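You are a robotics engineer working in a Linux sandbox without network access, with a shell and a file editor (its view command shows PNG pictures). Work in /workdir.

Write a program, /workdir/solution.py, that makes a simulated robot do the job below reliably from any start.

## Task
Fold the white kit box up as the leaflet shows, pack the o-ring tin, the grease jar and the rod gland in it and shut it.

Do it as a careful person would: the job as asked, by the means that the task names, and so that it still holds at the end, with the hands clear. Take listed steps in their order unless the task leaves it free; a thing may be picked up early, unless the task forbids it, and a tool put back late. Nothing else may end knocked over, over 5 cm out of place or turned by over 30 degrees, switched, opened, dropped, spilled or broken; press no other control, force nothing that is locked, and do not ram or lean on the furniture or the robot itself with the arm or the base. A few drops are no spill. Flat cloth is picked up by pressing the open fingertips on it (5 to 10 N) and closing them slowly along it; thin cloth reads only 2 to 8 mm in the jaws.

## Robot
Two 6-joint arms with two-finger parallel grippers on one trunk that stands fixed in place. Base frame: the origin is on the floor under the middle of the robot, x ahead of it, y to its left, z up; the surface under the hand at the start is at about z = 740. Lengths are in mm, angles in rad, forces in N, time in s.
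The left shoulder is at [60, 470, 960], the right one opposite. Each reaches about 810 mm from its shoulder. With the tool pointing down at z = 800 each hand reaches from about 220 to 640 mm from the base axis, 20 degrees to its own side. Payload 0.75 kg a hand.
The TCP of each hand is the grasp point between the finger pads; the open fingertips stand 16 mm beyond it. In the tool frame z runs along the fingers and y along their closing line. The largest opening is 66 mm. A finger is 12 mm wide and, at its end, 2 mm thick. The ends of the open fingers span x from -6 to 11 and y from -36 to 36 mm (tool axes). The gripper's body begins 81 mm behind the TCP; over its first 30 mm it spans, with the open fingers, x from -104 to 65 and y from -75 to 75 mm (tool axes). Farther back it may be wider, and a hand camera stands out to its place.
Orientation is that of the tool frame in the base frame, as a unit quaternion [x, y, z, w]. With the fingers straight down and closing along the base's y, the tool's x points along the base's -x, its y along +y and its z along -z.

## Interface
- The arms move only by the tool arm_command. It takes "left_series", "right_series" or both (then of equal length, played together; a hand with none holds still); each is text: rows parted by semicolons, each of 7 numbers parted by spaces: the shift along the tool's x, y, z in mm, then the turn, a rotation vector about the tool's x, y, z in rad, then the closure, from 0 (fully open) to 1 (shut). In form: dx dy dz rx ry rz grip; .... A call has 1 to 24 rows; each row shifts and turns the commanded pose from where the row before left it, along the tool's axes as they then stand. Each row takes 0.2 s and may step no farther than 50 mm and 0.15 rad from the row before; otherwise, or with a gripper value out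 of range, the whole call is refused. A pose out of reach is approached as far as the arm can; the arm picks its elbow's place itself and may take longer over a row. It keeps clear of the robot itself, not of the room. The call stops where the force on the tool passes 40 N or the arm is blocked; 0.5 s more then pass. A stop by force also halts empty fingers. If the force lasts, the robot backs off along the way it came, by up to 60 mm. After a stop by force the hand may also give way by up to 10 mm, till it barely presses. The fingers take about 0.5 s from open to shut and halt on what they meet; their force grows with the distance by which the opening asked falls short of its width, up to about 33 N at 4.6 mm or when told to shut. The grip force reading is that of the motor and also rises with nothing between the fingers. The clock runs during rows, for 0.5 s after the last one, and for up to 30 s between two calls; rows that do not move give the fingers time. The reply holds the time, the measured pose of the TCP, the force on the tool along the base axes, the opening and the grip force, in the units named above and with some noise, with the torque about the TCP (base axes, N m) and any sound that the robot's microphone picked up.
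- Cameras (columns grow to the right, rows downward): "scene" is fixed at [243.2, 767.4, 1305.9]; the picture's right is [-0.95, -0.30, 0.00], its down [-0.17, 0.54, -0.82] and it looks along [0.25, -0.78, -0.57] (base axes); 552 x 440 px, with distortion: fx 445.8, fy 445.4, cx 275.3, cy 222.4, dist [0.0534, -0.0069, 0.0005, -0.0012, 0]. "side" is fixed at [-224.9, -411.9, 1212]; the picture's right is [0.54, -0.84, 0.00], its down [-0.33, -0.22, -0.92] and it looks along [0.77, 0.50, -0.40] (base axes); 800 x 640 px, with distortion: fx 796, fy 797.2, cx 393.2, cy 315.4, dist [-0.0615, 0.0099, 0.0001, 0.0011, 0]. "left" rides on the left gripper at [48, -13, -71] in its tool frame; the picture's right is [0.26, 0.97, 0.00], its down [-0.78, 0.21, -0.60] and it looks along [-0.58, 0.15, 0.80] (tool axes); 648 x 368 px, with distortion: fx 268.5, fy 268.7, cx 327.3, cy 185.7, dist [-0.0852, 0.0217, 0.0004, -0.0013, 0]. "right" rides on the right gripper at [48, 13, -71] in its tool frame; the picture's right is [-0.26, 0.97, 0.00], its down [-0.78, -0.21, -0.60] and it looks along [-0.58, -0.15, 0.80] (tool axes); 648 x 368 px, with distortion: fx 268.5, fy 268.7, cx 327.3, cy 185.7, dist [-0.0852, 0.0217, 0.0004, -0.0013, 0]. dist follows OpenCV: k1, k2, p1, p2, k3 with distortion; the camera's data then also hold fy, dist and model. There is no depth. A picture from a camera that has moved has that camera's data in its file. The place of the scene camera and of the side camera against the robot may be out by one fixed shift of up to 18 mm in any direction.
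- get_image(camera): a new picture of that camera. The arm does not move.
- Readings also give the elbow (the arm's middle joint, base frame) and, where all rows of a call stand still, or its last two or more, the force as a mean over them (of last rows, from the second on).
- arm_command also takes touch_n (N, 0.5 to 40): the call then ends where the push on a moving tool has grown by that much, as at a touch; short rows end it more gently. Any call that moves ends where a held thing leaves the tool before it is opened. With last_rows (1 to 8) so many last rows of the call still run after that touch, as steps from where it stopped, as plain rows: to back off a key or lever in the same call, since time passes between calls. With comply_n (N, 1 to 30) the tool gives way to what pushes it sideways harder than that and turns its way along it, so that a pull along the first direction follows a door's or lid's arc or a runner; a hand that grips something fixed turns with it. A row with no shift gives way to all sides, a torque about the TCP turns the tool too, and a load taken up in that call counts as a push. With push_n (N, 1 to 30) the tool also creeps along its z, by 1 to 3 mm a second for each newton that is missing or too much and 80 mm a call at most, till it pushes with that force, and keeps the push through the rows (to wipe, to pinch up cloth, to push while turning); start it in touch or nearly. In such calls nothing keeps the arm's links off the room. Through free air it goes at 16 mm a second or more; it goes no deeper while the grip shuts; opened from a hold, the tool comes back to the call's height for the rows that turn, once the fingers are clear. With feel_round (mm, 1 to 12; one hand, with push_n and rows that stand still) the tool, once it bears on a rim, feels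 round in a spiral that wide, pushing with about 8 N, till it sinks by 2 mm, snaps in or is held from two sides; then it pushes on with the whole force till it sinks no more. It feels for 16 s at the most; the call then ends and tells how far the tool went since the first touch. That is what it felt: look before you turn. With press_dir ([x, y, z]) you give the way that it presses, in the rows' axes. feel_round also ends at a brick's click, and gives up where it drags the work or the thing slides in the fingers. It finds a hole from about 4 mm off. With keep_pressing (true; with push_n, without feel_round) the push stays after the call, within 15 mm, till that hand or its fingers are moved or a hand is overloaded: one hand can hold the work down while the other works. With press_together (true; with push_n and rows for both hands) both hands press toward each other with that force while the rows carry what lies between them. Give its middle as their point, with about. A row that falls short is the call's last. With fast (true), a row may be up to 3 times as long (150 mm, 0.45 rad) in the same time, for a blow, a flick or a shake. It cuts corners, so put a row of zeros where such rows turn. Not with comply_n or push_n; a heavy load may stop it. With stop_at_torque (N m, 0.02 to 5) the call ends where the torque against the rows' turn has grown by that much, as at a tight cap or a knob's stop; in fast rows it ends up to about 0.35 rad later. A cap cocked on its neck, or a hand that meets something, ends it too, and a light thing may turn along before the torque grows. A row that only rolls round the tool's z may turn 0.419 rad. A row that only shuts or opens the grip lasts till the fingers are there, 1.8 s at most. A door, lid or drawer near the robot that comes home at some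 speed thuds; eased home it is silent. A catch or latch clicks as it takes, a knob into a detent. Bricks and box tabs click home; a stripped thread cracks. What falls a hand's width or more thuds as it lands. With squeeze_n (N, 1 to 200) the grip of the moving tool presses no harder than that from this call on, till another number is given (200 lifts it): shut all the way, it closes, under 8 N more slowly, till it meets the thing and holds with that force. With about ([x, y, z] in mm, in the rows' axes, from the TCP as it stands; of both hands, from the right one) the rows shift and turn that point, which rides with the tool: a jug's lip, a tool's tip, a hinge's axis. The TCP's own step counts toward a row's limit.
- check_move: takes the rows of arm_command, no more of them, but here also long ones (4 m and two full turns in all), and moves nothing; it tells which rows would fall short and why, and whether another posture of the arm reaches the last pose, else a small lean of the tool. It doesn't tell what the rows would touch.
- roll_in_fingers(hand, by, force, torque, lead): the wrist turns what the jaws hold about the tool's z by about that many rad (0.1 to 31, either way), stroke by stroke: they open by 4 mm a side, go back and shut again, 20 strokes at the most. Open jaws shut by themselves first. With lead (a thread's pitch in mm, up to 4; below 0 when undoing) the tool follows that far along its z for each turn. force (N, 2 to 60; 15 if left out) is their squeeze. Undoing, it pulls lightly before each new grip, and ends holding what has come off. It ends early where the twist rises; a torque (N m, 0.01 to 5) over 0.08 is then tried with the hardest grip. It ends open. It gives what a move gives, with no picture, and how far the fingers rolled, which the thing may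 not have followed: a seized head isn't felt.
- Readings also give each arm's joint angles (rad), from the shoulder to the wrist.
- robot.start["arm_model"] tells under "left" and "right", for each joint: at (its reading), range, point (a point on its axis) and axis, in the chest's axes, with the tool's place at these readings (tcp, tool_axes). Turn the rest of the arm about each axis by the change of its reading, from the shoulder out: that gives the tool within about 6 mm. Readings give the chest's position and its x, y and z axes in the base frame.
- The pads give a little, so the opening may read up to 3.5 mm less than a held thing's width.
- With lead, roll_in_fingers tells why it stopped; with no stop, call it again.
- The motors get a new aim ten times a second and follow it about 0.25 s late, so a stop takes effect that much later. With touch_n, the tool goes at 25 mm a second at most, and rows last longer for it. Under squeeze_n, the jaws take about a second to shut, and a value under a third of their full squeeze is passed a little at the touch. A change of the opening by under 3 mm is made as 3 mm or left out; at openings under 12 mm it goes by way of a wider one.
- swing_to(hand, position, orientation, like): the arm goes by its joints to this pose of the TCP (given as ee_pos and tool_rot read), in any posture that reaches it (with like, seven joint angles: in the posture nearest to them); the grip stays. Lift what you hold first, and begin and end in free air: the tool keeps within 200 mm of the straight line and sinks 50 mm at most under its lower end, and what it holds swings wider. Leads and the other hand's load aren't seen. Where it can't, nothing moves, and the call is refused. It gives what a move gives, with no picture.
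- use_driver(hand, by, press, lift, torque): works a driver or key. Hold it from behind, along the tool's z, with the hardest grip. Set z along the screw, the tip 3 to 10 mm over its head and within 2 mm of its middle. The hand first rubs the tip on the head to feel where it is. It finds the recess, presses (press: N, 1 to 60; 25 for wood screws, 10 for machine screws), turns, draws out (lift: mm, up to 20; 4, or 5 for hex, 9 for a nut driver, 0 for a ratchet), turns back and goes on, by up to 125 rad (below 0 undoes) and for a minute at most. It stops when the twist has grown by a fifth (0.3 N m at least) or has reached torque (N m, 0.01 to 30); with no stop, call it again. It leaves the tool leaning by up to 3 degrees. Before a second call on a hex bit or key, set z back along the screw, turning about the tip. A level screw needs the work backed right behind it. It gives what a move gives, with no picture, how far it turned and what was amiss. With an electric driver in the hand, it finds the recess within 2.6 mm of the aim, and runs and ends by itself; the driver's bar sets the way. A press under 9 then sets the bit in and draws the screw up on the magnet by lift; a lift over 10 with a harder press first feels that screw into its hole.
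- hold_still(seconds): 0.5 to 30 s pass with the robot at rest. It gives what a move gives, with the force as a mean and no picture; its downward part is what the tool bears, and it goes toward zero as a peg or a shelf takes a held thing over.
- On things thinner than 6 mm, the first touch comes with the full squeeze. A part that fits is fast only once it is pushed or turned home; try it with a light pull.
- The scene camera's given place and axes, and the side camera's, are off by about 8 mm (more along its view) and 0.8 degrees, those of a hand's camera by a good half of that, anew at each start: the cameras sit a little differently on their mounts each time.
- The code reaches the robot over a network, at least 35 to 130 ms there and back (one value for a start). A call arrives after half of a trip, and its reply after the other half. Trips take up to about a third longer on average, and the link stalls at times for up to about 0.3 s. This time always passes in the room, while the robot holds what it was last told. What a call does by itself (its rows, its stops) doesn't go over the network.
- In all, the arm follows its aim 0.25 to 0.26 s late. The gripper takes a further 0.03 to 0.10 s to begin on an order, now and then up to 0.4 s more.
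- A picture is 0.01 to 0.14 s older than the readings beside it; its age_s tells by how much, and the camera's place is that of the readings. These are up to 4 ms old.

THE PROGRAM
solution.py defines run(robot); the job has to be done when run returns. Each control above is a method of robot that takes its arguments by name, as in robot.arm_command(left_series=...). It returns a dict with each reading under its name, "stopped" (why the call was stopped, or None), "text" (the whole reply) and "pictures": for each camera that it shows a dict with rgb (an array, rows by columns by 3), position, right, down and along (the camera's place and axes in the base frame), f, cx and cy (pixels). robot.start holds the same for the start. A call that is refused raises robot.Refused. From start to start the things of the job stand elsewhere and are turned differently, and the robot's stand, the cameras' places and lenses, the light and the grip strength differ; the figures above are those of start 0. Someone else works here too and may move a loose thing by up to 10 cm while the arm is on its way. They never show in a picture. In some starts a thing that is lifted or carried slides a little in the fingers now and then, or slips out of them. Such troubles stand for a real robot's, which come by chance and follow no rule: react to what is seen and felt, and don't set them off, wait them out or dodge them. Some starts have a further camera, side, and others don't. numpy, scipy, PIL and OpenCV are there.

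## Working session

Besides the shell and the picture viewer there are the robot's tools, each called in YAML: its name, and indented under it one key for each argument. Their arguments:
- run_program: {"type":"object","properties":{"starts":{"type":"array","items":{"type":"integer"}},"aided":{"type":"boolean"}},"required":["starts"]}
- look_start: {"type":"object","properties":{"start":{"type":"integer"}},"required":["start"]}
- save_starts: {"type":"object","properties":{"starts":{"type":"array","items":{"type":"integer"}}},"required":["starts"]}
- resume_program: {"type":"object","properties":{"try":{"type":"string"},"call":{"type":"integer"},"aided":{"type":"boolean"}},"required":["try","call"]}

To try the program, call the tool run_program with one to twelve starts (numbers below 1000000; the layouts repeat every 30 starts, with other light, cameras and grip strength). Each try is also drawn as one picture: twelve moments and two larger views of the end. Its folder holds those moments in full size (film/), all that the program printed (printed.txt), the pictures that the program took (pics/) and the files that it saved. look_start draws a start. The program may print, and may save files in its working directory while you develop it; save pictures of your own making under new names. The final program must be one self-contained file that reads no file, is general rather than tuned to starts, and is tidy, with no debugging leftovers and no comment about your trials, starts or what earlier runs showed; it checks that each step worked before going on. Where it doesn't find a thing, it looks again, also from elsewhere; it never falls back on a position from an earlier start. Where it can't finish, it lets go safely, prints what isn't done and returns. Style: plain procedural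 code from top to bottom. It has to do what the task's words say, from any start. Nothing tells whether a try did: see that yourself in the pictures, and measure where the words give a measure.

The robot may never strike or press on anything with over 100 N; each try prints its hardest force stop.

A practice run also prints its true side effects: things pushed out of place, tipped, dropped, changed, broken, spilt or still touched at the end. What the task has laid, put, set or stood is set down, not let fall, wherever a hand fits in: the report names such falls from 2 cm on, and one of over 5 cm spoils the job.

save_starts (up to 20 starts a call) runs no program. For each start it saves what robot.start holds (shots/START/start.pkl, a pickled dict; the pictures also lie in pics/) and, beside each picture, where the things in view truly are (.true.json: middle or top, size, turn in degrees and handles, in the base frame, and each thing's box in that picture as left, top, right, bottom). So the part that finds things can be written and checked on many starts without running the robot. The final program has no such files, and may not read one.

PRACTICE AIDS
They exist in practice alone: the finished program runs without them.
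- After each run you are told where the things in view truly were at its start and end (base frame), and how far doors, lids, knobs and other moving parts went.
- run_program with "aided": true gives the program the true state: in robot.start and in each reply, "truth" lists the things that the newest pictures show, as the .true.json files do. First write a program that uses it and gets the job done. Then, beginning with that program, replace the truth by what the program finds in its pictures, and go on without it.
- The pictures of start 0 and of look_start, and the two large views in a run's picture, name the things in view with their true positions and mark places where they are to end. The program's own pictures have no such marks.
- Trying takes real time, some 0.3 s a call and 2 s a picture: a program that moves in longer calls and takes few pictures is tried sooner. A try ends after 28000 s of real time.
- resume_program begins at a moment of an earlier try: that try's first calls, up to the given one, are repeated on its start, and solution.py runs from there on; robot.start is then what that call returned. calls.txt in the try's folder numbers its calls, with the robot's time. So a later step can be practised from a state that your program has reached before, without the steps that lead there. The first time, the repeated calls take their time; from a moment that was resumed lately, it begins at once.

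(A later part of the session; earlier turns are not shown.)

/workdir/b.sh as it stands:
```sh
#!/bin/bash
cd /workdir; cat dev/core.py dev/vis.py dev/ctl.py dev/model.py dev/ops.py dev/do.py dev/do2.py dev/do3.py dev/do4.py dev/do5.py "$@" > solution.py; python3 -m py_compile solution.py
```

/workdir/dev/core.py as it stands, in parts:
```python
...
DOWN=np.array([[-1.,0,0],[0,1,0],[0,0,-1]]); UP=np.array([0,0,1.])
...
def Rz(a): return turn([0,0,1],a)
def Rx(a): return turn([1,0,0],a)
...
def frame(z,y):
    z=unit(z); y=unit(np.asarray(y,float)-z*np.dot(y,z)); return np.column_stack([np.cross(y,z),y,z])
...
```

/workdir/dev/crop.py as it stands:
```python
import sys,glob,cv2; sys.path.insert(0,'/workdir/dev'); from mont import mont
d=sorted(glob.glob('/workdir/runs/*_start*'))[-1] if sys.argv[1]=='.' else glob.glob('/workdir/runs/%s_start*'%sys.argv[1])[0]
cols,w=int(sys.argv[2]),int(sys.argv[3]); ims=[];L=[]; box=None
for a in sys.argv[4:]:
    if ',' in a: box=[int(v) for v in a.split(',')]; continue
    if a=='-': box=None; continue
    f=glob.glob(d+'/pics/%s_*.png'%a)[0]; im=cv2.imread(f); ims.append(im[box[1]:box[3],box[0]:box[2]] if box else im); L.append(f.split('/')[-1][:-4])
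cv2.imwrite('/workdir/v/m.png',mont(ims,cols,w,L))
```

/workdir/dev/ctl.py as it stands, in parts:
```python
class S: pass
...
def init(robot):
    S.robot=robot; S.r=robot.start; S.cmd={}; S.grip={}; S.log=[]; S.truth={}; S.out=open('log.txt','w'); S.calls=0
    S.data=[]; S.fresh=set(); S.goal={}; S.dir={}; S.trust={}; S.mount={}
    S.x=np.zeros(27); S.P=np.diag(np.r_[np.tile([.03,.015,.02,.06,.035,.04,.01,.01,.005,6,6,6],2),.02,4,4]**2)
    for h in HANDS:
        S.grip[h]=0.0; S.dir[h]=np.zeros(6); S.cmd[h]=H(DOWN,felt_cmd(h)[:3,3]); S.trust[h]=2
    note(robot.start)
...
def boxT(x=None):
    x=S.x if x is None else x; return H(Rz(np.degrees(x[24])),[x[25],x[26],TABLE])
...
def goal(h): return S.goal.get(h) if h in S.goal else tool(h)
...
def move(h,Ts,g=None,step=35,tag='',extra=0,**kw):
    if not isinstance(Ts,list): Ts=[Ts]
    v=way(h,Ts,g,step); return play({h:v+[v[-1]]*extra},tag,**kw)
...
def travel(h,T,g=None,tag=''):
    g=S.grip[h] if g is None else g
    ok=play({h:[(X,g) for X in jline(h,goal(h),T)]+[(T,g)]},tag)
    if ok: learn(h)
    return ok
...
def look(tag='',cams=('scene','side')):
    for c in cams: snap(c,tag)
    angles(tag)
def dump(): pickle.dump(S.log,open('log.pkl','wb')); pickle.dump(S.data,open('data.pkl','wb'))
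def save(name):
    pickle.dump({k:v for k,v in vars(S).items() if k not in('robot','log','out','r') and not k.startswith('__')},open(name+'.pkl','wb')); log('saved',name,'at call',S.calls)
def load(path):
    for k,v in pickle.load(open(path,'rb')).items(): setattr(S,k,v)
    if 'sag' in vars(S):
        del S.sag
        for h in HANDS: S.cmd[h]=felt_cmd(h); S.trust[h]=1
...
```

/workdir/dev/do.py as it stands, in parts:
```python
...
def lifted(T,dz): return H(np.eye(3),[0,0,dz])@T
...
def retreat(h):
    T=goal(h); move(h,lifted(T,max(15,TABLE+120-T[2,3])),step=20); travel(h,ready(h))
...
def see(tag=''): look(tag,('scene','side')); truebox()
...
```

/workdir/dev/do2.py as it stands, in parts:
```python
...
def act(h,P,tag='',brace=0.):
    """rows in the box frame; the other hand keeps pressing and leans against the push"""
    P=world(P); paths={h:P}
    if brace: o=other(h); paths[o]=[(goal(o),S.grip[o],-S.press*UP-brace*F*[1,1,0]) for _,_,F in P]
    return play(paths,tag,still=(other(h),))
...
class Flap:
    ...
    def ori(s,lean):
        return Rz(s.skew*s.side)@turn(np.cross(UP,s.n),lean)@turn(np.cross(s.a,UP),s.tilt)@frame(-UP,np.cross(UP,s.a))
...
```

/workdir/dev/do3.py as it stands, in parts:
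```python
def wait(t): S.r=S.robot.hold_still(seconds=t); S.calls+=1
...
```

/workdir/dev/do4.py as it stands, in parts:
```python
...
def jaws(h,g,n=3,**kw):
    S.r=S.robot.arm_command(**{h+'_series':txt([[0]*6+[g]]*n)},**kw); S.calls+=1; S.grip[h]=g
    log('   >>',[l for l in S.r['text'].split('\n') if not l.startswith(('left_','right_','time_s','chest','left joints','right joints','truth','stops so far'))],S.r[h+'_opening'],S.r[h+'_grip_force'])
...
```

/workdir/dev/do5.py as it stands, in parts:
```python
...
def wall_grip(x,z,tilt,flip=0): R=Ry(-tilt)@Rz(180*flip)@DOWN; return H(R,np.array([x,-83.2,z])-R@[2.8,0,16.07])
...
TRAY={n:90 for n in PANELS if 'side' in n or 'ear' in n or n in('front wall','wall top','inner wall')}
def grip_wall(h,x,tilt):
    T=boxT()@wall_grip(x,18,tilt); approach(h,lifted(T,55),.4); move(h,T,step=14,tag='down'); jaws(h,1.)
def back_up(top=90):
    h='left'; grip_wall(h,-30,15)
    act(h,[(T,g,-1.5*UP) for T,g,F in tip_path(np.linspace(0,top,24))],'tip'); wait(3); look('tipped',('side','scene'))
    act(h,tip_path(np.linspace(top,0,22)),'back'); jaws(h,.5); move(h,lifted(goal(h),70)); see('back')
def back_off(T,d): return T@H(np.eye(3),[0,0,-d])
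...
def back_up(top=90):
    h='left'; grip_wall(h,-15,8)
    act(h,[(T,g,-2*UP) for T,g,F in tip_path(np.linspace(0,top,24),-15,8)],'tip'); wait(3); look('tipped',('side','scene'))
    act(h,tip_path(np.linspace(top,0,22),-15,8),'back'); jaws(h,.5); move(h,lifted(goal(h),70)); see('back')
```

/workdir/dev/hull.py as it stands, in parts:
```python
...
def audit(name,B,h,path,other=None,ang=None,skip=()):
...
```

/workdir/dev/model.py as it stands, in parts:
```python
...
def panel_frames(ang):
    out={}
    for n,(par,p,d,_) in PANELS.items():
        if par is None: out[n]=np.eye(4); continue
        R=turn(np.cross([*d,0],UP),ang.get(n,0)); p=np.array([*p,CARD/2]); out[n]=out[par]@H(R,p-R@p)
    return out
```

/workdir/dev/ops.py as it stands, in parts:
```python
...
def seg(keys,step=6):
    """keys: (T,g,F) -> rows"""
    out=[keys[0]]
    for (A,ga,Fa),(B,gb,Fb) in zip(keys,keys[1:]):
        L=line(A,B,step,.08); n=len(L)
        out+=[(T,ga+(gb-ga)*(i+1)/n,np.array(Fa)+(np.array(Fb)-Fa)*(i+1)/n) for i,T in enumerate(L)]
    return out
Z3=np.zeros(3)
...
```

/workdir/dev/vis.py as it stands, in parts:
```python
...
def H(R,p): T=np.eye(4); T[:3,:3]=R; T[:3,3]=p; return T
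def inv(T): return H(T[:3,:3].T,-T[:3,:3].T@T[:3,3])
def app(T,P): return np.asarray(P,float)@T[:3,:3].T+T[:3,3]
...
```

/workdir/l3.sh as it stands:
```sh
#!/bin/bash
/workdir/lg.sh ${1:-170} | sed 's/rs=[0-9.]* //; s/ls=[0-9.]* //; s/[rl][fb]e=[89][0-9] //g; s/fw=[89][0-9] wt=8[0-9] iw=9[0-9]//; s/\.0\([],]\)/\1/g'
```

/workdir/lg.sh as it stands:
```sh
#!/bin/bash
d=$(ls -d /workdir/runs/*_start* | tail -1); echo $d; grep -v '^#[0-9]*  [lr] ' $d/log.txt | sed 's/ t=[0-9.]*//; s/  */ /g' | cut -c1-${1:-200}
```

```bash
cd /workdir && ./l3.sh
```

```text
/workdir/runs/038_start26
#289 down r box [ -1.4 -84.6 33.1] err [-0.8 -1.4 -1.2] F [2.3, 4.7, 4.9] op 39.5 d 509
 >> [] 8.3 27.2
saved held at call 290
#293 in l box [124.9 246. 96.1] err [-0.8 0.3 -0.8] F [5.3, -0.2, 3.3] op 46.3 d 522
 >> [] 2.1 27.1
 [gripped] #295 [353, 53, 741] -13.0 0 
#297 turn l box [ 66.4 243.6 110.7] err [ 5.1 6.2 -0. ] F [4.7, -1.4, 3.5] op 4.7 d 430
 [held] #300 [351, 54, 744] -13.0 2  bw=34 l=-14 rlw=137 lf=-19
#301 back l box [ 93.9 231.4 124.8] err [ 0. 3.3 -1.4] F [-16.1, 3.7, 2.8] op 1.8 d 475
 >> [] 26.0 0.1
 [bent] #305 [352, 54, 741] -13.0 0  bw=34 l=-3 rlw=80 lf=-7
saved wing1 at call 305
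#309 in l box [-126.6 243.4 100.9] err [-0.9 0.3 -0.2] F [4.2, 2.5, 4.9] op 46.0 d 247
 >> [] 1.8 26.8
 [gripped] #311 [352, 54, 741] -13.0 0  bw=34 l=-2 lf=-7
#313 turn l box [-66.3 235.5 112.9] err [-5. 1. -1.7] F [-13.5, 3, 3] op 4.2 d 333
 [held] #316 [354, 52, 742] -13.0 0  bw=37 l=-11 rlw=80 llw=139 lf=-21
#317 back l box [-94. 225.2 130.2] err [-0.2 0.4 0.4] F [12.7, -1, -8.1] op 1.8 d 287
 >> [] 26.0 0.0
 [bent] #321 [354, 52, 741] -13.0 0  bw=35 l=-3 llw=81 lf=-9
saved wing2 at call 321
#323 in l box [ 0.9 291.3 139.5] err [-1.9 0.3 -0.3] F [2.3, 1.9, 4.6] op 46.0 d 365
 >> [] 2.1 27.5
 [gripped] #325 [354, 52, 741] -13.0 0  rlw=80 llw=81
#326 turn l box [ 2.1 233. 134.7] err [-0.7 -1.4 -0.1] F [-7.3, 9.2, 2] op 2.1 d 446
 [held] #329 [354, 53, 741] -13.0 0  bw=33 l=2 rlw=80 llw=81 lf=121
#330 back l box [ 2.5 256.1 153.8] err [-0.2 -1.2 0.5] F [12.3, -8.8, -1.7] op 1.8 d 388
 >> [] 26.0 0.0
 [bent] #334 [354, 53, 741] -13.0 0  rlw=80 llw=81 lf=68
saved flap at call 334
```

```bash
cd /workdir && cat >> dev/do5.py <<'E'
def pinch_flap(h,bw):
    F=panel_frames({'back wall':bw})['lid']; a=np.radians(10); R=frame([np.sin(a),-np.cos(a),0],-UP)
    def at(y,z,op): return F@H(R,np.array([0,y,z-op/2])-R@[2.8,0,16.07]),1-op/66,Z3
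    k=[at(345,29,48),at(301,30,48),at(286,27,42),at(274,21,32),at(268,14,20)]
    T=boxT()@k[0][0]; travel(h,back_off(T,40),k[0][1]); move(h,T,step=15)
    act(h,seg(k,5),'sweep'); look('swept',('side','scene')); jaws(h,1.); wait(4); look('pinched',('side','scene'))
    jaws(h,.1); act(h,seg([at(268,32,60),at(345,32,60),at(375,32,60)],15),'leave'); look('flap',('side','scene'))
def lid_tip(bw,l,y,lean,off=0):
    p=app(panel_frames({'back wall':bw,'lid':l})['lid'],[0,y,-off]); R=Rx(-lean)@Rz(90)@DOWN
    return H(R,p-R@[2.8,0,16.07])
def shut(bw):
    h='left'; P=[(lid_tip(b,0,270,l,3),1.,Z3) for b,l in zip(np.linspace(bw,90,12),np.linspace(75,45,12))]
    T=boxT()@lid_tip(bw-12,0,270,80,3); travel(h,back_off(T,90),1.); move(h,T,step=15)
    act(h,P,'raise'); look('raised',('side','scene'))
    act(h,[(lid_tip(90,l,270,45-l*.2,2),1.,Z3) for l in np.linspace(0,35,8)],'over'); look('over',('side','scene')); save('over')
    act(h,[(lid_tip(90,l,270,45-l*.2,1),1.,Z3) for l in np.linspace(35,55,5)],'over'); look('55',('side','scene'))
    jaws('right',.6); move('right',boxT()@H(np.eye(3),[0,-10,60])@inv(boxT())@goal('right'),step=15); retreat('right'); look('free',('side','scene'))
    act(h,[(lid_tip(90,l,270,45-l*.2,0),1.,Z3) for l in np.linspace(55,78,7)],'down'); look('78',('side','scene'))
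    act(h,[(lid_tip(90,l,270,45-l*.2,0),1.,-(l-78)*.6*UP) for l in np.linspace(78,90,7)],'down'); wait(3); look('90',('side','scene'))
    retreat(h); see('shut')
E
cat > /tmp/a.py <<'E'
exec(open('dev/opt2.py').read().split("if __name__")[0])
B=H(Rz(-13),[354,53,740]); hold=(wall_grip(0,18,12),.87); W={'right lid wing':80,'left lid wing':80,'lid flap':100}
for rz in(90,-90,0,180):
  def lid_tip(bw,l,y,lean,off=0):
    p=app(panel_frames({'back wall':bw,'lid':l})['lid'],[0,y,-off]); R=Rx(-lean)@Rz(rz)@DOWN
    return H(R,p-R@[2.8,0,16.07])
  print(rz)
  for a in((21,0,270,80),(33,0,270,75),(60,0,270,60),(90,0,270,45),(90,35,270,38),(90,55,270,34),(90,90,270,27)):
    audit(str(a),B,'left',[(lid_tip(*a,3),1.),(back_off(lid_tip(*a,3),90 if a[0]<25 else 0),1.)],hold,TRAY|W|{'back wall':max(a[0],33),'lid':a[1]})
E
python3 /tmp/a.py
```

```text
90
(21, 0, 270, 80)   l d 452 q2  51 q5  89.. 97 q4   68 q6   24..  29 | plate 180 leaf  88 table -27 hand 271 box  37
(33, 0, 270, 75)   l d 402 q2  40 q5  85.. 85 q4   68 q6   29..  29 | plate 178 leaf 125 table  18 hand 250 box   1
(60, 0, 270, 60)   l d 383 q2  22 q5  72.. 72 q4   64 q6   47..  47 | plate 184 leaf 184 table 116 hand 190 box   1
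(90, 0, 270, 45)   l d 408 q2  15 q5  58.. 58 q4   53 q6   74..  74 | plate 196 leaf 231 table 182 hand 112 box   1
(90, 35, 270, 38)  l d 439 q2  21 q5  51.. 51 q4   44 q6   90..  90 | plate 176 leaf 241 table 180 hand  41 box   3
(90, 55, 270, 34)  l d 456 q2  26 q5  47.. 47 q4   39 q6   97..  97 | plate 153 leaf 236 table 160 hand   2 box   4
(90, 90, 270, 27)  l d 475 q2  37 q5  42.. 42 q4   32 q6  104.. 104 | plate 113 leaf 209 table 101 hand   0 box   2
-90
(21, 0, 270, 80)   l d 450 q2  50 q5  89.. 97 q4   68 q6 -154..-150 | plate 180 leaf  95 table  16 hand 271 box  37
(33, 0, 270, 75)   l d 401 q2  40 q5  85.. 85 q4   68 q6 -149..-149 | plate 178 leaf 130 table  58 hand 250 box   0
(60, 0, 270, 60)   l d 384 q2  21 q5  72.. 72 q4   65 q6 -131..-131 | plate 186 leaf 187 table 145 hand 190 box   1
(90, 0, 270, 45)   l d 410 q2  15 q5  58.. 58 q4   53 q6 -104..-104 | plate 198 leaf 233 table 198 hand 112 box   1
(90, 35, 270, 38)  l d 442 q2  21 q5  51.. 51 q4   44 q6  -88.. -88 | plate 178 leaf 244 table 190 hand  41 box   3
(90, 55, 270, 34)  l d 459 q2  26 q5  48.. 48 q4   39 q6  -81.. -81 | plate 154 leaf 238 table 165 hand   2 box   4
(90, 90, 270, 27)  l d 478 q2  37 q5  43.. 43 q4   31 q6  -74.. -74 | plate 113 leaf 211 table 103 hand   0 box   2
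0
(21, 0, 270, 80)   l d 454 q2  51 q5  89.. 97 q4   68 q6  -64.. -60 | plate 189 leaf  62 table   6 hand 272 box  40
(33, 0, 270, 75)   l d 404 q2  40 q5  85.. 85 q4   68 q6  -59.. -59 | plate 187 leaf 100 table  50 hand 251 box   0
(60, 0, 270, 60)   l d 386 q2  22 q5  72.. 72 q4   64 q6  -41.. -41 | plate 193 leaf 161 table 141 hand 192 box   3
(90, 0, 270, 45)   l d 412 q2  15 q5  59.. 59 q4   53 q6  -14.. -14 | plate 201 leaf 208 table 200 hand 113 box   4
(90, 35, 270, 38)  l d 443 q2  21 q5  51.. 51 q4   44 q6    1..   1 | plate 179 leaf 219 table 193 hand  40 box   4
(90, 55, 270, 34)  l d 459 q2  27 q5  48.. 48 q4   39 q6    7..   7 | plate 156 leaf 213 table 169 hand   4 box   4
(90, 90, 270, 27)  l d 479 q2  37 q5  43.. 43 q4   32 q6   15..  15 | plate 117 leaf 187 table 102 hand   0 box   4
180
(21, 0, 270, 80)   l d 449 q2  50 q5  89.. 97 q4   68 q6  114.. 119 | plate 147 leaf 108 table   6 hand 272 box  40
(33, 0, 270, 75)   l d 399 q2  40 q5  85.. 85 q4   68 q6  119.. 119 | plate 145 leaf 143 table  50 hand 251 box   0
(60, 0, 270, 60)   l d 381 q2  21 q5  72.. 72 q4   65 q6  138.. 138 | plate 163 leaf 201 table 141 hand 192 box   3
(90, 0, 270, 45)   l d 406 q2  14 q5  58.. 58 q4   53 q6  164.. 164 | plate 185 leaf 244 table 200 hand 113 box   4
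(90, 35, 270, 38)  l d 438 q2  20 q5  51.. 51 q4   44 q6 -179..-179 | plate 166 leaf 254 table 193 hand  40 box   4
(90, 55, 270, 34)  l d 455 q2  26 q5  47.. 47 q4   39 q6 -172..-172 | plate 140 leaf 247 table 169 hand   4 box   4
(90, 90, 270, 27)  l d 474 q2  37 q5  42.. 42 q4   32 q6 -164..-164 | plate  88 leaf 219 table 102 hand   0 box   4
```

```bash
cd /workdir && cat >> dev/do5.py <<'E'
def lid_tip(bw,l,y,lean,off=0):
    p=app(panel_frames({'back wall':bw,'lid':l})['lid'],[0,y,-off]); R=Rx(-lean)@Rz(-90)@DOWN
    return H(R,p-R@[2.8,0,16.07])
def shut(bw):
    h='left'; P=[(lid_tip(b,0,272,l,3),1.,Z3) for b,l in zip(np.linspace(bw,90,14),np.linspace(72,45,14))]
    T=boxT()@lid_tip(bw-7,0,272,74,3); travel(h,back_off(T,55),1.); move(h,T,step=15)
    act(h,P,'raise'); look('raised',('side','scene'))
    act(h,[(lid_tip(90,l,272,45-l*.2,2),1.,Z3) for l in np.linspace(0,27,7)],'over'); look('over',('side','scene')); save('over')
    jaws('right',.65); move('right',lifted(goal('right'),42),step=15); move('right',boxT()@H(np.eye(3),[0,-120,10])@inv(boxT())@goal('right'),step=20); retreat('right'); look('free',('side','scene'))
    act(h,[(lid_tip(90,l,272,45-l*.2,1),1.,Z3) for l in np.linspace(27,55,8)],'over'); look('55',('side','scene'))
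    act(h,[(lid_tip(90,l,272,45-l*.2,0),1.,Z3) for l in np.linspace(55,78,7)],'down'); look('78',('side','scene'))
    act(h,[(lid_tip(90,l,272,45-l*.2,0),1.,-(l-78)*.6*UP) for l in np.linspace(78,90,7)],'down'); wait(3); look('90',('side','scene'))
    retreat(h); see('shut')
E
cat > dev/e23.py <<'E'
def run(robot):
    init(robot)
    try:
        load('/workdir/runs/038_start26/flap.pkl'); pinch_flap('left',33); save('pinched'); shut(33)
    finally: dump()
E
./b.sh dev/e23.py
```

```text
(no output)
```

resume_program:
  try: "038_start26"
  call: 334
  aided: true

```text
start 26: the program ran to its end; ended at 719 s after 42 calls; force stops 0; side effects: none; picture: runs/039_start26/film.png
truly, at the start (base frame, mm): white kit box middle [388.0, 42.0, 741.0], turned -6.0 degrees; o-ring tin middle [306.0, -241.0, 751.0], turned -98.0 degrees; white kit box inside top [388.0, 44.0, 743.0], turned -6.0 degrees; grease jar middle [536.0, -163.0, 752.0], turned 99.0 degrees; rod gland middle [406.0, -210.0, 751.0], turned -26.0 degrees; white kit box left side middle [265.0, 54.0, 741.0], turned to 0.0 degrees (shut 90.0, open 0.0); white kit box back wall middle [399.0, 155.0, 741.0], turned to -0.0 degrees (shut 90.0, open 0.0); white kit box front wall middle [377.0, -70.0, 741.0], turned to -0.0 degrees (shut 90.0, open 0.0); white kit box left back ear middle [276.0, 166.0, 741.0], turned to 0.0 degrees (shut 90.0, open 0.0); white kit box left front ear middle [255.0, -58.0, 741.0], turned to -0.0 degrees (shut 90.0, open 0.0); white kit box wall top middle [374.0, -100.0, 741.0], turned to -0.0 degrees (shut 90.0, open 0.0); white kit box right side middle [511.0, 30.0, 741.0], turned to 0.0 degrees (shut 90.0, open 0.0); white kit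 box inner wall middle [371.0, -129.0, 741.0], turned to -0.0 degrees (shut 90.0, open 0.0); white kit box right back ear middle [521.0, 142.0, 741.0], turned to 0.0 degrees (shut 90.0, open 0.0); white kit box right front ear middle [499.0, -82.0, 741.0], turned to -0.0 degrees (shut 90.0, open 0.0); white kit box lid middle [410.0, 263.0, 741.0], turned to 0.0 degrees (shut 90.0, open 0.0)
truly, at the end (base frame, mm): white kit box middle [355.0, 51.0, 741.0], turned -13.0 degrees; o-ring tin middle [306.0, -241.0, 751.0], turned -98.0 degrees; white kit box inside top [355.0, 53.0, 743.0], turned -13.0 degrees; grease jar middle [536.0, -163.0, 752.0], turned 99.0 degrees; rod gland middle [406.0, -210.0, 751.0], turned -26.0 degrees; white kit box left lid wing middle [312.0, 284.0, 792.0], turned to 80.9 degrees (shut 90.0, open 0.0); white kit box lid flap middle [424.0, 345.0, 795.0], turned to 68.5 degrees (shut 90.0, open 0.0); white kit box lid middle [404.0, 259.0, 771.0], turned to -28.8 degrees (shut 90.0, open 0.0); white kit box right lid wing middle [498.0, 240.0, 792.0], turned to 79.7 degrees (shut 90.0, open 0.0); white kit box left back ear middle [308.0, 148.0, 768.0], turned to 89.2 degrees (shut 90.0, open 0.0); white kit box wall top middle [335.0, -30.0, 795.0], turned to 84.3 degrees (shut 90.0, open 0.0); white kit box back wall middle [380.0, 158.0, 755.0], turned to 30.8 degrees (shut 90.0, open 0.0); white kit box front wall middle [335.0, -34.0, 768.0], turned to 89.5 degrees (shut 90.0, open 0.0); white kit box inner wall middle [336.0, -27.0, 769.0], turned to 94.9 degrees (shut 90.0, open 0.0); white kit box right back ear middle [439.0, 117.0, 768.0], turned to 89.2 degrees (shut 90.0, open 0.0); white kit box left side middle [261.0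, 73.0, 768.0], turned to 89.6 degrees (shut 90.0, open 0.0)
truly, parts that move: white kit box left side turns from 90 (shut) to 0 (open) degrees: 0 at the start, 0 to 89.8 on the way, 89.6 at the end; white kit box back wall turns from 90 (shut) to 0 (open) degrees: -0 at the start, -0 to 83.3 on the way, 30.8 at the end; white kit box front wall turns from 90 (shut) to 0 (open) degrees: -0 at the start, -0 to 90.4 on the way, 89.5 at the end; white kit box left back ear turns from 90 (shut) to 0 (open) degrees: 0 at the start, 0 to 89.4 on the way, 89.2 at the end; white kit box left front ear turns from 90 (shut) to 0 (open) degrees: -0 at the start, -0 to -0 on the way, -0 at the end; white kit box wall top turns from 90 (shut) to 0 (open) degrees: -0 at the start, -0 to 84.6 on the way, 84.3 at the end; white kit box right side turns from 90 (shut) to 0 (open) degrees: 0 at the start, 0 to 90.1 on the way, 90 at the end; white kit box inner wall turns from 90 (shut) to 0 (open) degrees: -0 at the start, -0 to 96.9 on the way, 94.9 at the end
```

```bash
cd /workdir && ./l3.sh; python3 dev/crop.py . 4 400 180,200,560,500 $(ls runs/039_start26/pics | grep -E 'side.png' | cut -c1-3 | tail -11 | tr '\n' ' ')
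```

```text
/workdir/runs/039_start26
#337 sweep l box [ 4.1 258. 114.5] err [4.1 7. 3.3] F [7, 7.2, 7.1] op 20.3 d 350
 [swept] #339 [355, 49, 741] -14.0 0  bw=83 l=-60 rlw=80 llw=81 lf=69
 >> [] 0.0 20.0
 [pinched] #343 [355, 51, 741] -13.0 0  bw=56 l=-25 rlw=80 llw=81 lf=68
 >> [] 59.0 0.0
#345 leave l box [ 0.6 341.4 170. ] err [ 0.6 -0.4 2.2] F [-0.7, -2, -7.6] op 59.0 d 385
 [flap] #347 [355, 51, 741] -13.0 0  bw=31 l=-28 llw=81 lf=68
saved pinched at call 347
#350 raise l box [ 1.6 101.6 200.8] err [1.6 1.3 0.7] F [-6.3, 5.1, -3.4] op 0.0 d 408
 [raised] #352 [355, 51, 741] -13.0 0  bw=31 l=-29 rlw=80 llw=81
#353 over l box [ 1.6 38.4 186.7] err [ 1.6 1. -1.3] F [-10.8, 9.1, -0.6] op 0.0 d 433
 [over] #355 [355, 51, 741] -13.0 0  bw=31 l=-29 rlw=80 llw=81
saved over at call 355
 >> [] 23.4 0.0
 [free] #362 [355, 51, 741] -13.0 0  bw=31 l=-29 rlw=80 llw=81
#363 over l box [ 1.9 -12.6 145.8] err [ 1.9 1.4 -1.2] F [-9.6, 11.6, 1.3] op 0.0 d 457
 [55] #365 [355, 51, 741] -13.0 0  bw=31 l=-29 rlw=80 llw=81
#366 down l box [ 2.7 -36.2 97.2] err [ 2.7 1.1 -1.2] F [-9.5, 12.9, 3.3] op 0.0 d 471
 [78] #368 [355, 51, 741] -13.0 0  bw=31 l=-29 rlw=80 llw=81
#369 down l box [ -2.2 -34.9 55.8] err [ -2.2 6.3 -15.3] F [-5.9, 8.3, 4.5] op 0.0 d 475
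 [90] #372 [355, 51, 741] -13.0 0  bw=31 l=-29 rlw=80 llw=81
 [shut] #376 [355, 51, 741] -13.0 0  bw=31 l=-29 rlw=80 llw=81 lf=68
```

View /workdir/v/m.png

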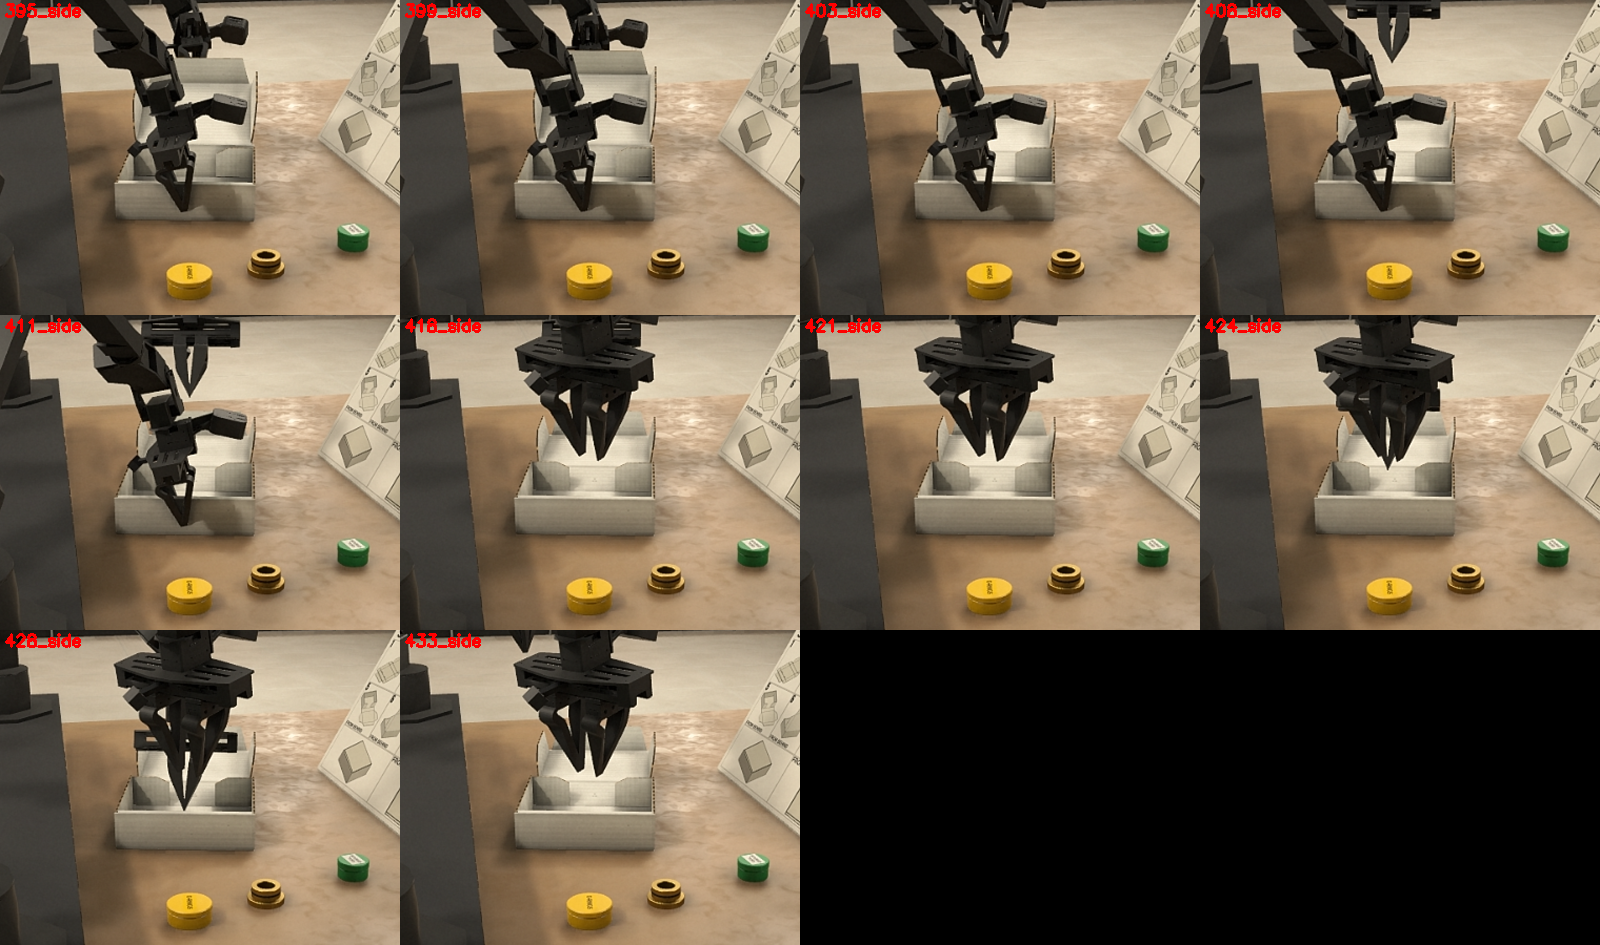

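```bash
cd /workdir && cat >> dev/do5.py <<'E'
def flap_at(bw,t,hand,op,F=Z3,r=27):
    L=panel_frames({'back wall':bw})['lid']; R=Rx(hand)@frame([0,-1,0],-UP); p=np.array([0,301,1.35])+Rx(t)@[0,r,-1.35]
    return L@H(R,p-R@[2.8,max(op,2.7)/2,16.07]),1-op/66,np.array(F,float)
def tuck_flap(bw):
    h='left'; T=boxT()@flap_at(bw,-7,-7,0)[0]; travel(h,back_off(T,50),.3); move(h,T,step=12,tag='in'); jaws(h,1.)
    act(h,[flap_at(bw*max(0,1-t/100),t,t,0) for t in np.linspace(0,132,23)],'turn'); look('turned',('side','scene')); save('turned')
    F=np.array([0,-2.5,-4]); act(h,[flap_at(0,132,132,op,F*k) for op,k in((8,.5),(14,1),(14,1))],'open'); look('opened',('side','scene'))
    act(h,[flap_at(0,132+14*u,132-54*u,14+18*min(1,2*u),F) for u in np.linspace(0,1,10)],'pivot'); look('pivoted',('side','scene'))
    act(h,[flap_at(0,146+28*u,78,32,F*(1-u)-12*u*UP) for u in np.linspace(0,1,9)],'press'); wait(4); look('pressed',('side','scene'))
    act(h,[flap_at(b,t,78,32,Z3,r) for b,t,r in((0,165,27),(0,150,28),(0,130,30),(0,110,32),(0,90,34),(4,70,38),(8,55,48),(12,45,70),(20,45,100))],'leave'); look('flap',('side','scene'))
E
cat > dev/e23.py <<'E'
def run(robot):
    init(robot)
    try:
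        load('/workdir/runs/038_start26/wing2.pkl'); tuck_flap(33); save('pinched'); assert S.truth['lid flap']['now']>90; shut(S.truth['back wall']['now']-2)
    finally: dump()
E
./b.sh dev/e23.py
```

```text
(no output)
```

resume_program:
  try: "038_start26"
  call: 321
  aided: true

```text
start 26: the program ran to its end; ended at 670 s after 22 calls; force stops 1, the hardest at 47 N; side effects: kit box front is still touched; kit box inner is still touched; picture: runs/040_start26/film.png
truly, at the start (base frame, mm): white kit box middle [388.0, 42.0, 741.0], turned -6.0 degrees; o-ring tin middle [306.0, -241.0, 751.0], turned -98.0 degrees; white kit box inside top [388.0, 44.0, 743.0], turned -6.0 degrees; grease jar middle [536.0, -163.0, 752.0], turned 99.0 degrees; rod gland middle [406.0, -210.0, 751.0], turned -26.0 degrees; white kit box left side middle [265.0, 54.0, 741.0], turned to 0.0 degrees (shut 90.0, open 0.0); white kit box back wall middle [399.0, 155.0, 741.0], turned to -0.0 degrees (shut 90.0, open 0.0); white kit box front wall middle [377.0, -70.0, 741.0], turned to -0.0 degrees (shut 90.0, open 0.0); white kit box left back ear middle [276.0, 166.0, 741.0], turned to 0.0 degrees (shut 90.0, open 0.0); white kit box left front ear middle [255.0, -58.0, 741.0], turned to -0.0 degrees (shut 90.0, open 0.0); white kit box wall top middle [374.0, -100.0, 741.0], turned to -0.0 degrees (shut 90.0, open 0.0); white kit box right side middle [511.0, 30.0, 741.0], turned to 0.0 degrees (shut 90.0, open 0.0); white kit box inner wall middle [371.0, -129.0, 741.0], turned to -0.0 degrees (shut 90.0, open 0.0); white kit box right back ear middle [521.0, 142.0, 741.0], turned to 0.0 degrees (shut 90.0, open 0.0); white kit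 box right front ear middle [499.0, -82.0, 741.0], turned to -0.0 degrees (shut 90.0, open 0.0); white kit box lid middle [410.0, 263.0, 741.0], turned to 0.0 degrees (shut 90.0, open 0.0)
truly, at the end (base frame, mm): white kit box middle [353.0, 52.0, 742.0], turned -13.0 degrees; o-ring tin middle [306.0, -241.0, 751.0], turned -98.0 degrees; white kit box inside top [354.0, 54.0, 743.0], turned -13.0 degrees; grease jar middle [536.0, -163.0, 752.0], turned 99.0 degrees; rod gland middle [406.0, -210.0, 751.0], turned -26.0 degrees; white kit box inner wall middle [336.0, -26.0, 769.0], turned to 96.0 degrees (shut 90.0, open 0.0); white kit box front wall middle [334.0, -32.0, 768.0], turned to 89.7 degrees (shut 90.0, open 0.0); white kit box wall top middle [335.0, -29.0, 795.0], turned to 84.5 degrees (shut 90.0, open 0.0); white kit box lid flap middle [420.0, 343.0, 766.0], turned to 101.3 degrees (shut 90.0, open 0.0); white kit box lid middle [403.0, 268.0, 743.0], turned to -0.7 degrees (shut 90.0, open 0.0); white kit box left side middle [259.0, 74.0, 768.0], turned to 89.7 degrees (shut 90.0, open 0.0); white kit box right side middle [447.0, 31.0, 768.0], turned to 90.0 degrees (shut 90.0, open 0.0); white kit box left lid wing middle [310.0, 292.0, 764.0], turned to 81.0 degrees (shut 90.0, open 0.0); white kit box right lid wing middle [497.0, 250.0, 764.0], turned to 79.8 degrees (shut 90.0, open 0.0); white kit box left back ear middle [306.0, 149.0, 768.0], turned to 89.2 degrees (shut 90.0, open 0.0); white kit box right back ear middle [437.0, 119.0, 768.0], turned to 89.3 degrees (shut 90.0, open 0.0)
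truly, parts that move: white kit box left side turns from 90 (shut) to 0 (open) degrees: 0 at the start, 0 to 89.8 on the way, 89.7 at the end; white kit box back wall turns from 90 (shut) to 0 (open) degrees: -0 at the start, -0 to 37.8 on the way, 1 at the end; white kit box front wall turns from 90 (shut) to 0 (open) degrees: -0 at the start, -0 to 90.4 on the way, 89.7 at the end; white kit box left back ear turns from 90 (shut) to 0 (open) degrees: 0 at the start, 0 to 89.4 on the way, 89.2 at the end; white kit box left front ear turns from 90 (shut) to 0 (open) degrees: -0 at the start, -0 to -0 on the way, -0 at the end; white kit box wall top turns from 90 (shut) to 0 (open) degrees: -0 at the start, -0 to 84.5 on the way, 84.5 at the end; white kit box right side turns from 90 (shut) to 0 (open) degrees: 0 at the start, 0 to 90.1 on the way, 90 at the end; white kit box inner wall turns from 90 (shut) to 0 (open) degrees: -0 at the start, -0 to 96.9 on the way, 96 at the end
```

```bash
cd /workdir && ./l3.sh
```

```text
/workdir/runs/040_start26
#323 in l box [ 1.5 305.8 135.8] err [-1.3 0.7 -1.2] F [3.1, 2, 4] op 46.0 d 406
 >> [] 1.8 27.4
#325 turn l box [ 3.3 269.9 34.3] err [ 0.5 -2.3 0.9] F [-10.5, 7.3, 4.9] op 2.1 d 429
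 [turned] #327 [354, 52, 741] -13.0 0  rlw=80 llw=81 lf=131
saved turned at call 327
#328 open l box [ 2.5 269.1 29.6] err [-0.3 1.1 0. ] F [-7.1, 8.4, 7.8] op 14.6 d 431
 [opened] #330 [354, 52, 741] -13.0 0  rlw=80 llw=81 lf=128
#331 pivot l box [ 1.1 267.6 35.1] err [-1.7 0.5 -1.5] F [7.4, -0.9, -3.1] op 30.4 d 380
 [pivoted] #333 [354, 52, 741] -13.0 0  rlw=80 llw=81 lf=142
#334 press l box [ -1.5 263.3 22.7] err [-4.3 1.3 -1.9] F [-0.8, 1.8, 18.6] op 32.8 d 380
 [pressed] #337 [354, 52, 741] -13.0 0  rlw=80 llw=81 lf=172
#338 leave l box [ 5.2 313.1 177.9] err [ 2.4 -0.4 -0.5] F [-1, 0.9, -8.2] op 33.0 d 415
 [flap] #340 [354, 52, 741] -13.0 0  rlw=80 lf=101
saved pinched at call 340
 >> ['stopped in row 24 (left hand): the force on the tool passed its limit at 47 N (the readings are from after the stop); the commanded pose is now the measured one']
#341 stopped l box [ -4.2 324.5 22.3] err [ -4.2 -12.6 28.8] F [-0.3, 0, 4.1] op 0.0 d 453
 [abort] #343 [353, 52, 742] -13.0 0  rlw=80 llw=81 lf=101
```

```bash
cd /workdir && cat > dev/e23.py <<'E'
def run(robot):
    init(robot)
    try:
        load('/workdir/runs/040_start26/pinched.pkl'); jaws('right',.5); retreat('right'); back_up(92); save('back2')
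        bw=S.truth['back wall']['now']; assert bw>25; travel('left',H(ori(-90,30),[400,380,1000])); grip_wall('right',0,12); save('held'); shut(bw-2)
    finally: dump()
E
./b.sh dev/e23.py
```

```text
(no output)
```

resume_program:
  try: "040_start26"
  call: 340
  aided: true

```text
start 26: the program ran to its end; ended at 746 s after 50 calls; force stops 0; side effects: none; picture: runs/041_start26/film.png
truly, at the start (base frame, mm): white kit box middle [388.0, 42.0, 741.0], turned -6.0 degrees; o-ring tin middle [306.0, -241.0, 751.0], turned -98.0 degrees; white kit box inside top [388.0, 44.0, 743.0], turned -6.0 degrees; grease jar middle [536.0, -163.0, 752.0], turned 99.0 degrees; rod gland middle [406.0, -210.0, 751.0], turned -26.0 degrees; white kit box left side middle [265.0, 54.0, 741.0], turned to 0.0 degrees (shut 90.0, open 0.0); white kit box back wall middle [399.0, 155.0, 741.0], turned to -0.0 degrees (shut 90.0, open 0.0); white kit box front wall middle [377.0, -70.0, 741.0], turned to -0.0 degrees (shut 90.0, open 0.0); white kit box left back ear middle [276.0, 166.0, 741.0], turned to 0.0 degrees (shut 90.0, open 0.0); white kit box left front ear middle [255.0, -58.0, 741.0], turned to -0.0 degrees (shut 90.0, open 0.0); white kit box wall top middle [374.0, -100.0, 741.0], turned to -0.0 degrees (shut 90.0, open 0.0); white kit box right side middle [511.0, 30.0, 741.0], turned to 0.0 degrees (shut 90.0, open 0.0); white kit box inner wall middle [371.0, -129.0, 741.0], turned to -0.0 degrees (shut 90.0, open 0.0); white kit box right back ear middle [521.0, 142.0, 741.0], turned to 0.0 degrees (shut 90.0, open 0.0); white kit box right front ear middle [499.0, -82.0, 741.0], turned to -0.0 degrees (shut 90.0, open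 0.0); white kit box lid middle [410.0, 263.0, 741.0], turned to 0.0 degrees (shut 90.0, open 0.0)
truly, at the end (base frame, mm): white kit box middle [305.0, -123.0, 741.0], turned -15.0 degrees; o-ring tin middle [306.0, -243.0, 751.0], turned -98.0 degrees; white kit box inside top [306.0, -122.0, 743.0], turned -15.0 degrees; grease jar middle [536.0, -163.0, 752.0], turned 99.0 degrees; rod gland middle [407.0, -212.0, 751.0], turned -23.0 degrees; white kit box wall top middle [284.0, -204.0, 795.0], turned to 85.0 degrees (shut 90.0, open 0.0); white kit box front wall middle [283.0, -207.0, 768.0], turned to 89.5 degrees (shut 90.0, open 0.0); white kit box inner wall middle [285.0, -200.0, 769.0], turned to 94.2 degrees (shut 90.0, open 0.0); white kit box right side middle [398.0, -148.0, 768.0], turned to 90.0 degrees (shut 90.0, open 0.0); white kit box left side middle [212.0, -99.0, 768.0], turned to 89.6 degrees (shut 90.0, open 0.0); white kit box right back ear middle [391.0, -60.0, 768.0], turned to 90.0 degrees (shut 90.0, open 0.0); white kit box right lid wing middle [431.0, -24.0, 867.0], turned to 79.7 degrees (shut 90.0, open 0.0); white kit box lid flap middle [343.0, 20.0, 938.0], turned to 101.1 degrees (shut 90.0, open 0.0); white kit box left back ear middle [261.0, -26.0, 768.0], turned to 90.0 degrees (shut 90.0, open 0.0); white kit box lid middle [343.0, 19.0, 858.0], turned to 27.8 degrees (shut 90.0, open 0.0); white kit box left lid wing middle [246.0, 25.0, 867.0], turned to 80.8 degrees (shut 90.0, open 0.0)
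truly, parts that move: white kit box left side turns from 90 (shut) to 0 (open) degrees: 0 at the start, 0 to 89.7 on the way, 89.6 at the end; white kit box back wall turns from 90 (shut) to 0 (open) degrees: -0 at the start, -0 to 90.5 on the way, 49.6 at the end; white kit box front wall turns from 90 (shut) to 0 (open) degrees: -0 at the start, -0 to 90.4 on the way, 89.5 at the end; white kit box left back ear turns from 90 (shut) to 0 (open) degrees: 0 at the start, 0 to 90 on the way, 90 at the end; white kit box left front ear turns from 90 (shut) to 0 (open) degrees: -0 at the start, -0 to -0 on the way, -0 at the end; white kit box wall top turns from 90 (shut) to 0 (open) degrees: -0 at the start, -0 to 85.4 on the way, 85 at the end; white kit box right side turns from 90 (shut) to 0 (open) degrees: 0 at the start, 0 to 90 on the way, 90 at the end; white kit box inner wall turns from 90 (shut) to 0 (open) degrees: -0 at the start, -0 to 96 on the way, 94.2 at the end
```

```bash
cd /workdir && ./l3.sh; python3 dev/crop.py . 4 400 180,160,560,500 $(ls runs/041_start26/pics | grep -E 'side.png' | cut -c1-3 | tail -8 | tr '\n' ' ')
```

```text
/workdir/runs/041_start26
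 >> [] 33.3 0.0
#346 down l box [-14.3 -82.2 34.1] err [ 0.2 1. -0.3] F [2.5, -5.4, 4.7] op 40.0 d 537
 >> [] 8.3 26.9
#348 tip l box [-14.7 125.7 170.1] err [-0.3 0.3 0.2] F [-7.2, 1.2, 9.3] op 8.6 d 338
 [tipped] #351 [376, 148, 828] -13.0 90  bw=90 rlw=80 llw=81
#352 back l box [-12.6 -82.5 33.9] err [ 1.8 0.7 -0.4] F [-8.5, 18.4, 3] op 8.3 d 537
 >> [] 33.3 0.0
 [back] #356 [355, 56, 741] -12.0 0  bw=34 rlw=80 llw=81
saved back2 at call 356
#360 down r box [ -1.6 -83.7 33.4] err [-1. -0.5 -0.9] F [2.8, 4.8, 4.9] op 39.5 d 510
 >> [] 8.3 27.0
saved held at call 361
#364 raise l box [ 2.9 102.6 200.6] err [2.9 2.3 0.5] F [-5.8, 4, -4.1] op 0.0 d 405
 [raised] #366 [354, 55, 742] -12.0 0  bw=86 l=6 rlw=80 llw=81 lf=101
#367 over l box [ 3.9 41.2 188. ] err [3.9 3.7 0. ] F [-10.1, 9.8, 1.3] op 0.0 d 431
 [over] #369 [354, 55, 742] -12.0 0  bw=90 l=25 rlw=80 llw=81 lf=101
saved over at call 369
 >> [] 23.4 0.1
 [free] #376 [318, -87, 741] -15.0 0  bw=57 l=10 rlw=80 llw=81 lf=101
#377 over l box [ 2.1 -11.9 146.4] err [ 2.1 2.1 -0.7] F [-9.8, 11.2, 1.4] op 0.0 d 455
 [55] #379 [314, -94, 741] -15.0 0 fw=90 wt=85 bw=65 l=12 rlw=80 llw=81 lf=101
#380 down l box [ 2.3 -35.6 99.2] err [2.3 1.8 0.8] F [-9.9, 12.5, 2.5] op 0.0 d 470
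 [78] #382 [307, -116, 741] -15.0 0 fw=90 wt=85 bw=64 l=11 rlw=80 llw=81 lf=101
#383 down l box [ 1.6 -35.8 64. ] err [ 1.6 5.4 -7.1] F [-7.2, 12.6, 6.6] op 0.0 d 474
 [90] #386 [305, -123, 745] -15.0 3 fw=90 wt=85 bw=31 l=55 rlw=80 llw=81 lf=101
 [shut] #390 [305, -123, 741] -15.0 0  l=28 rlw=80 llw=81 lf=101
```

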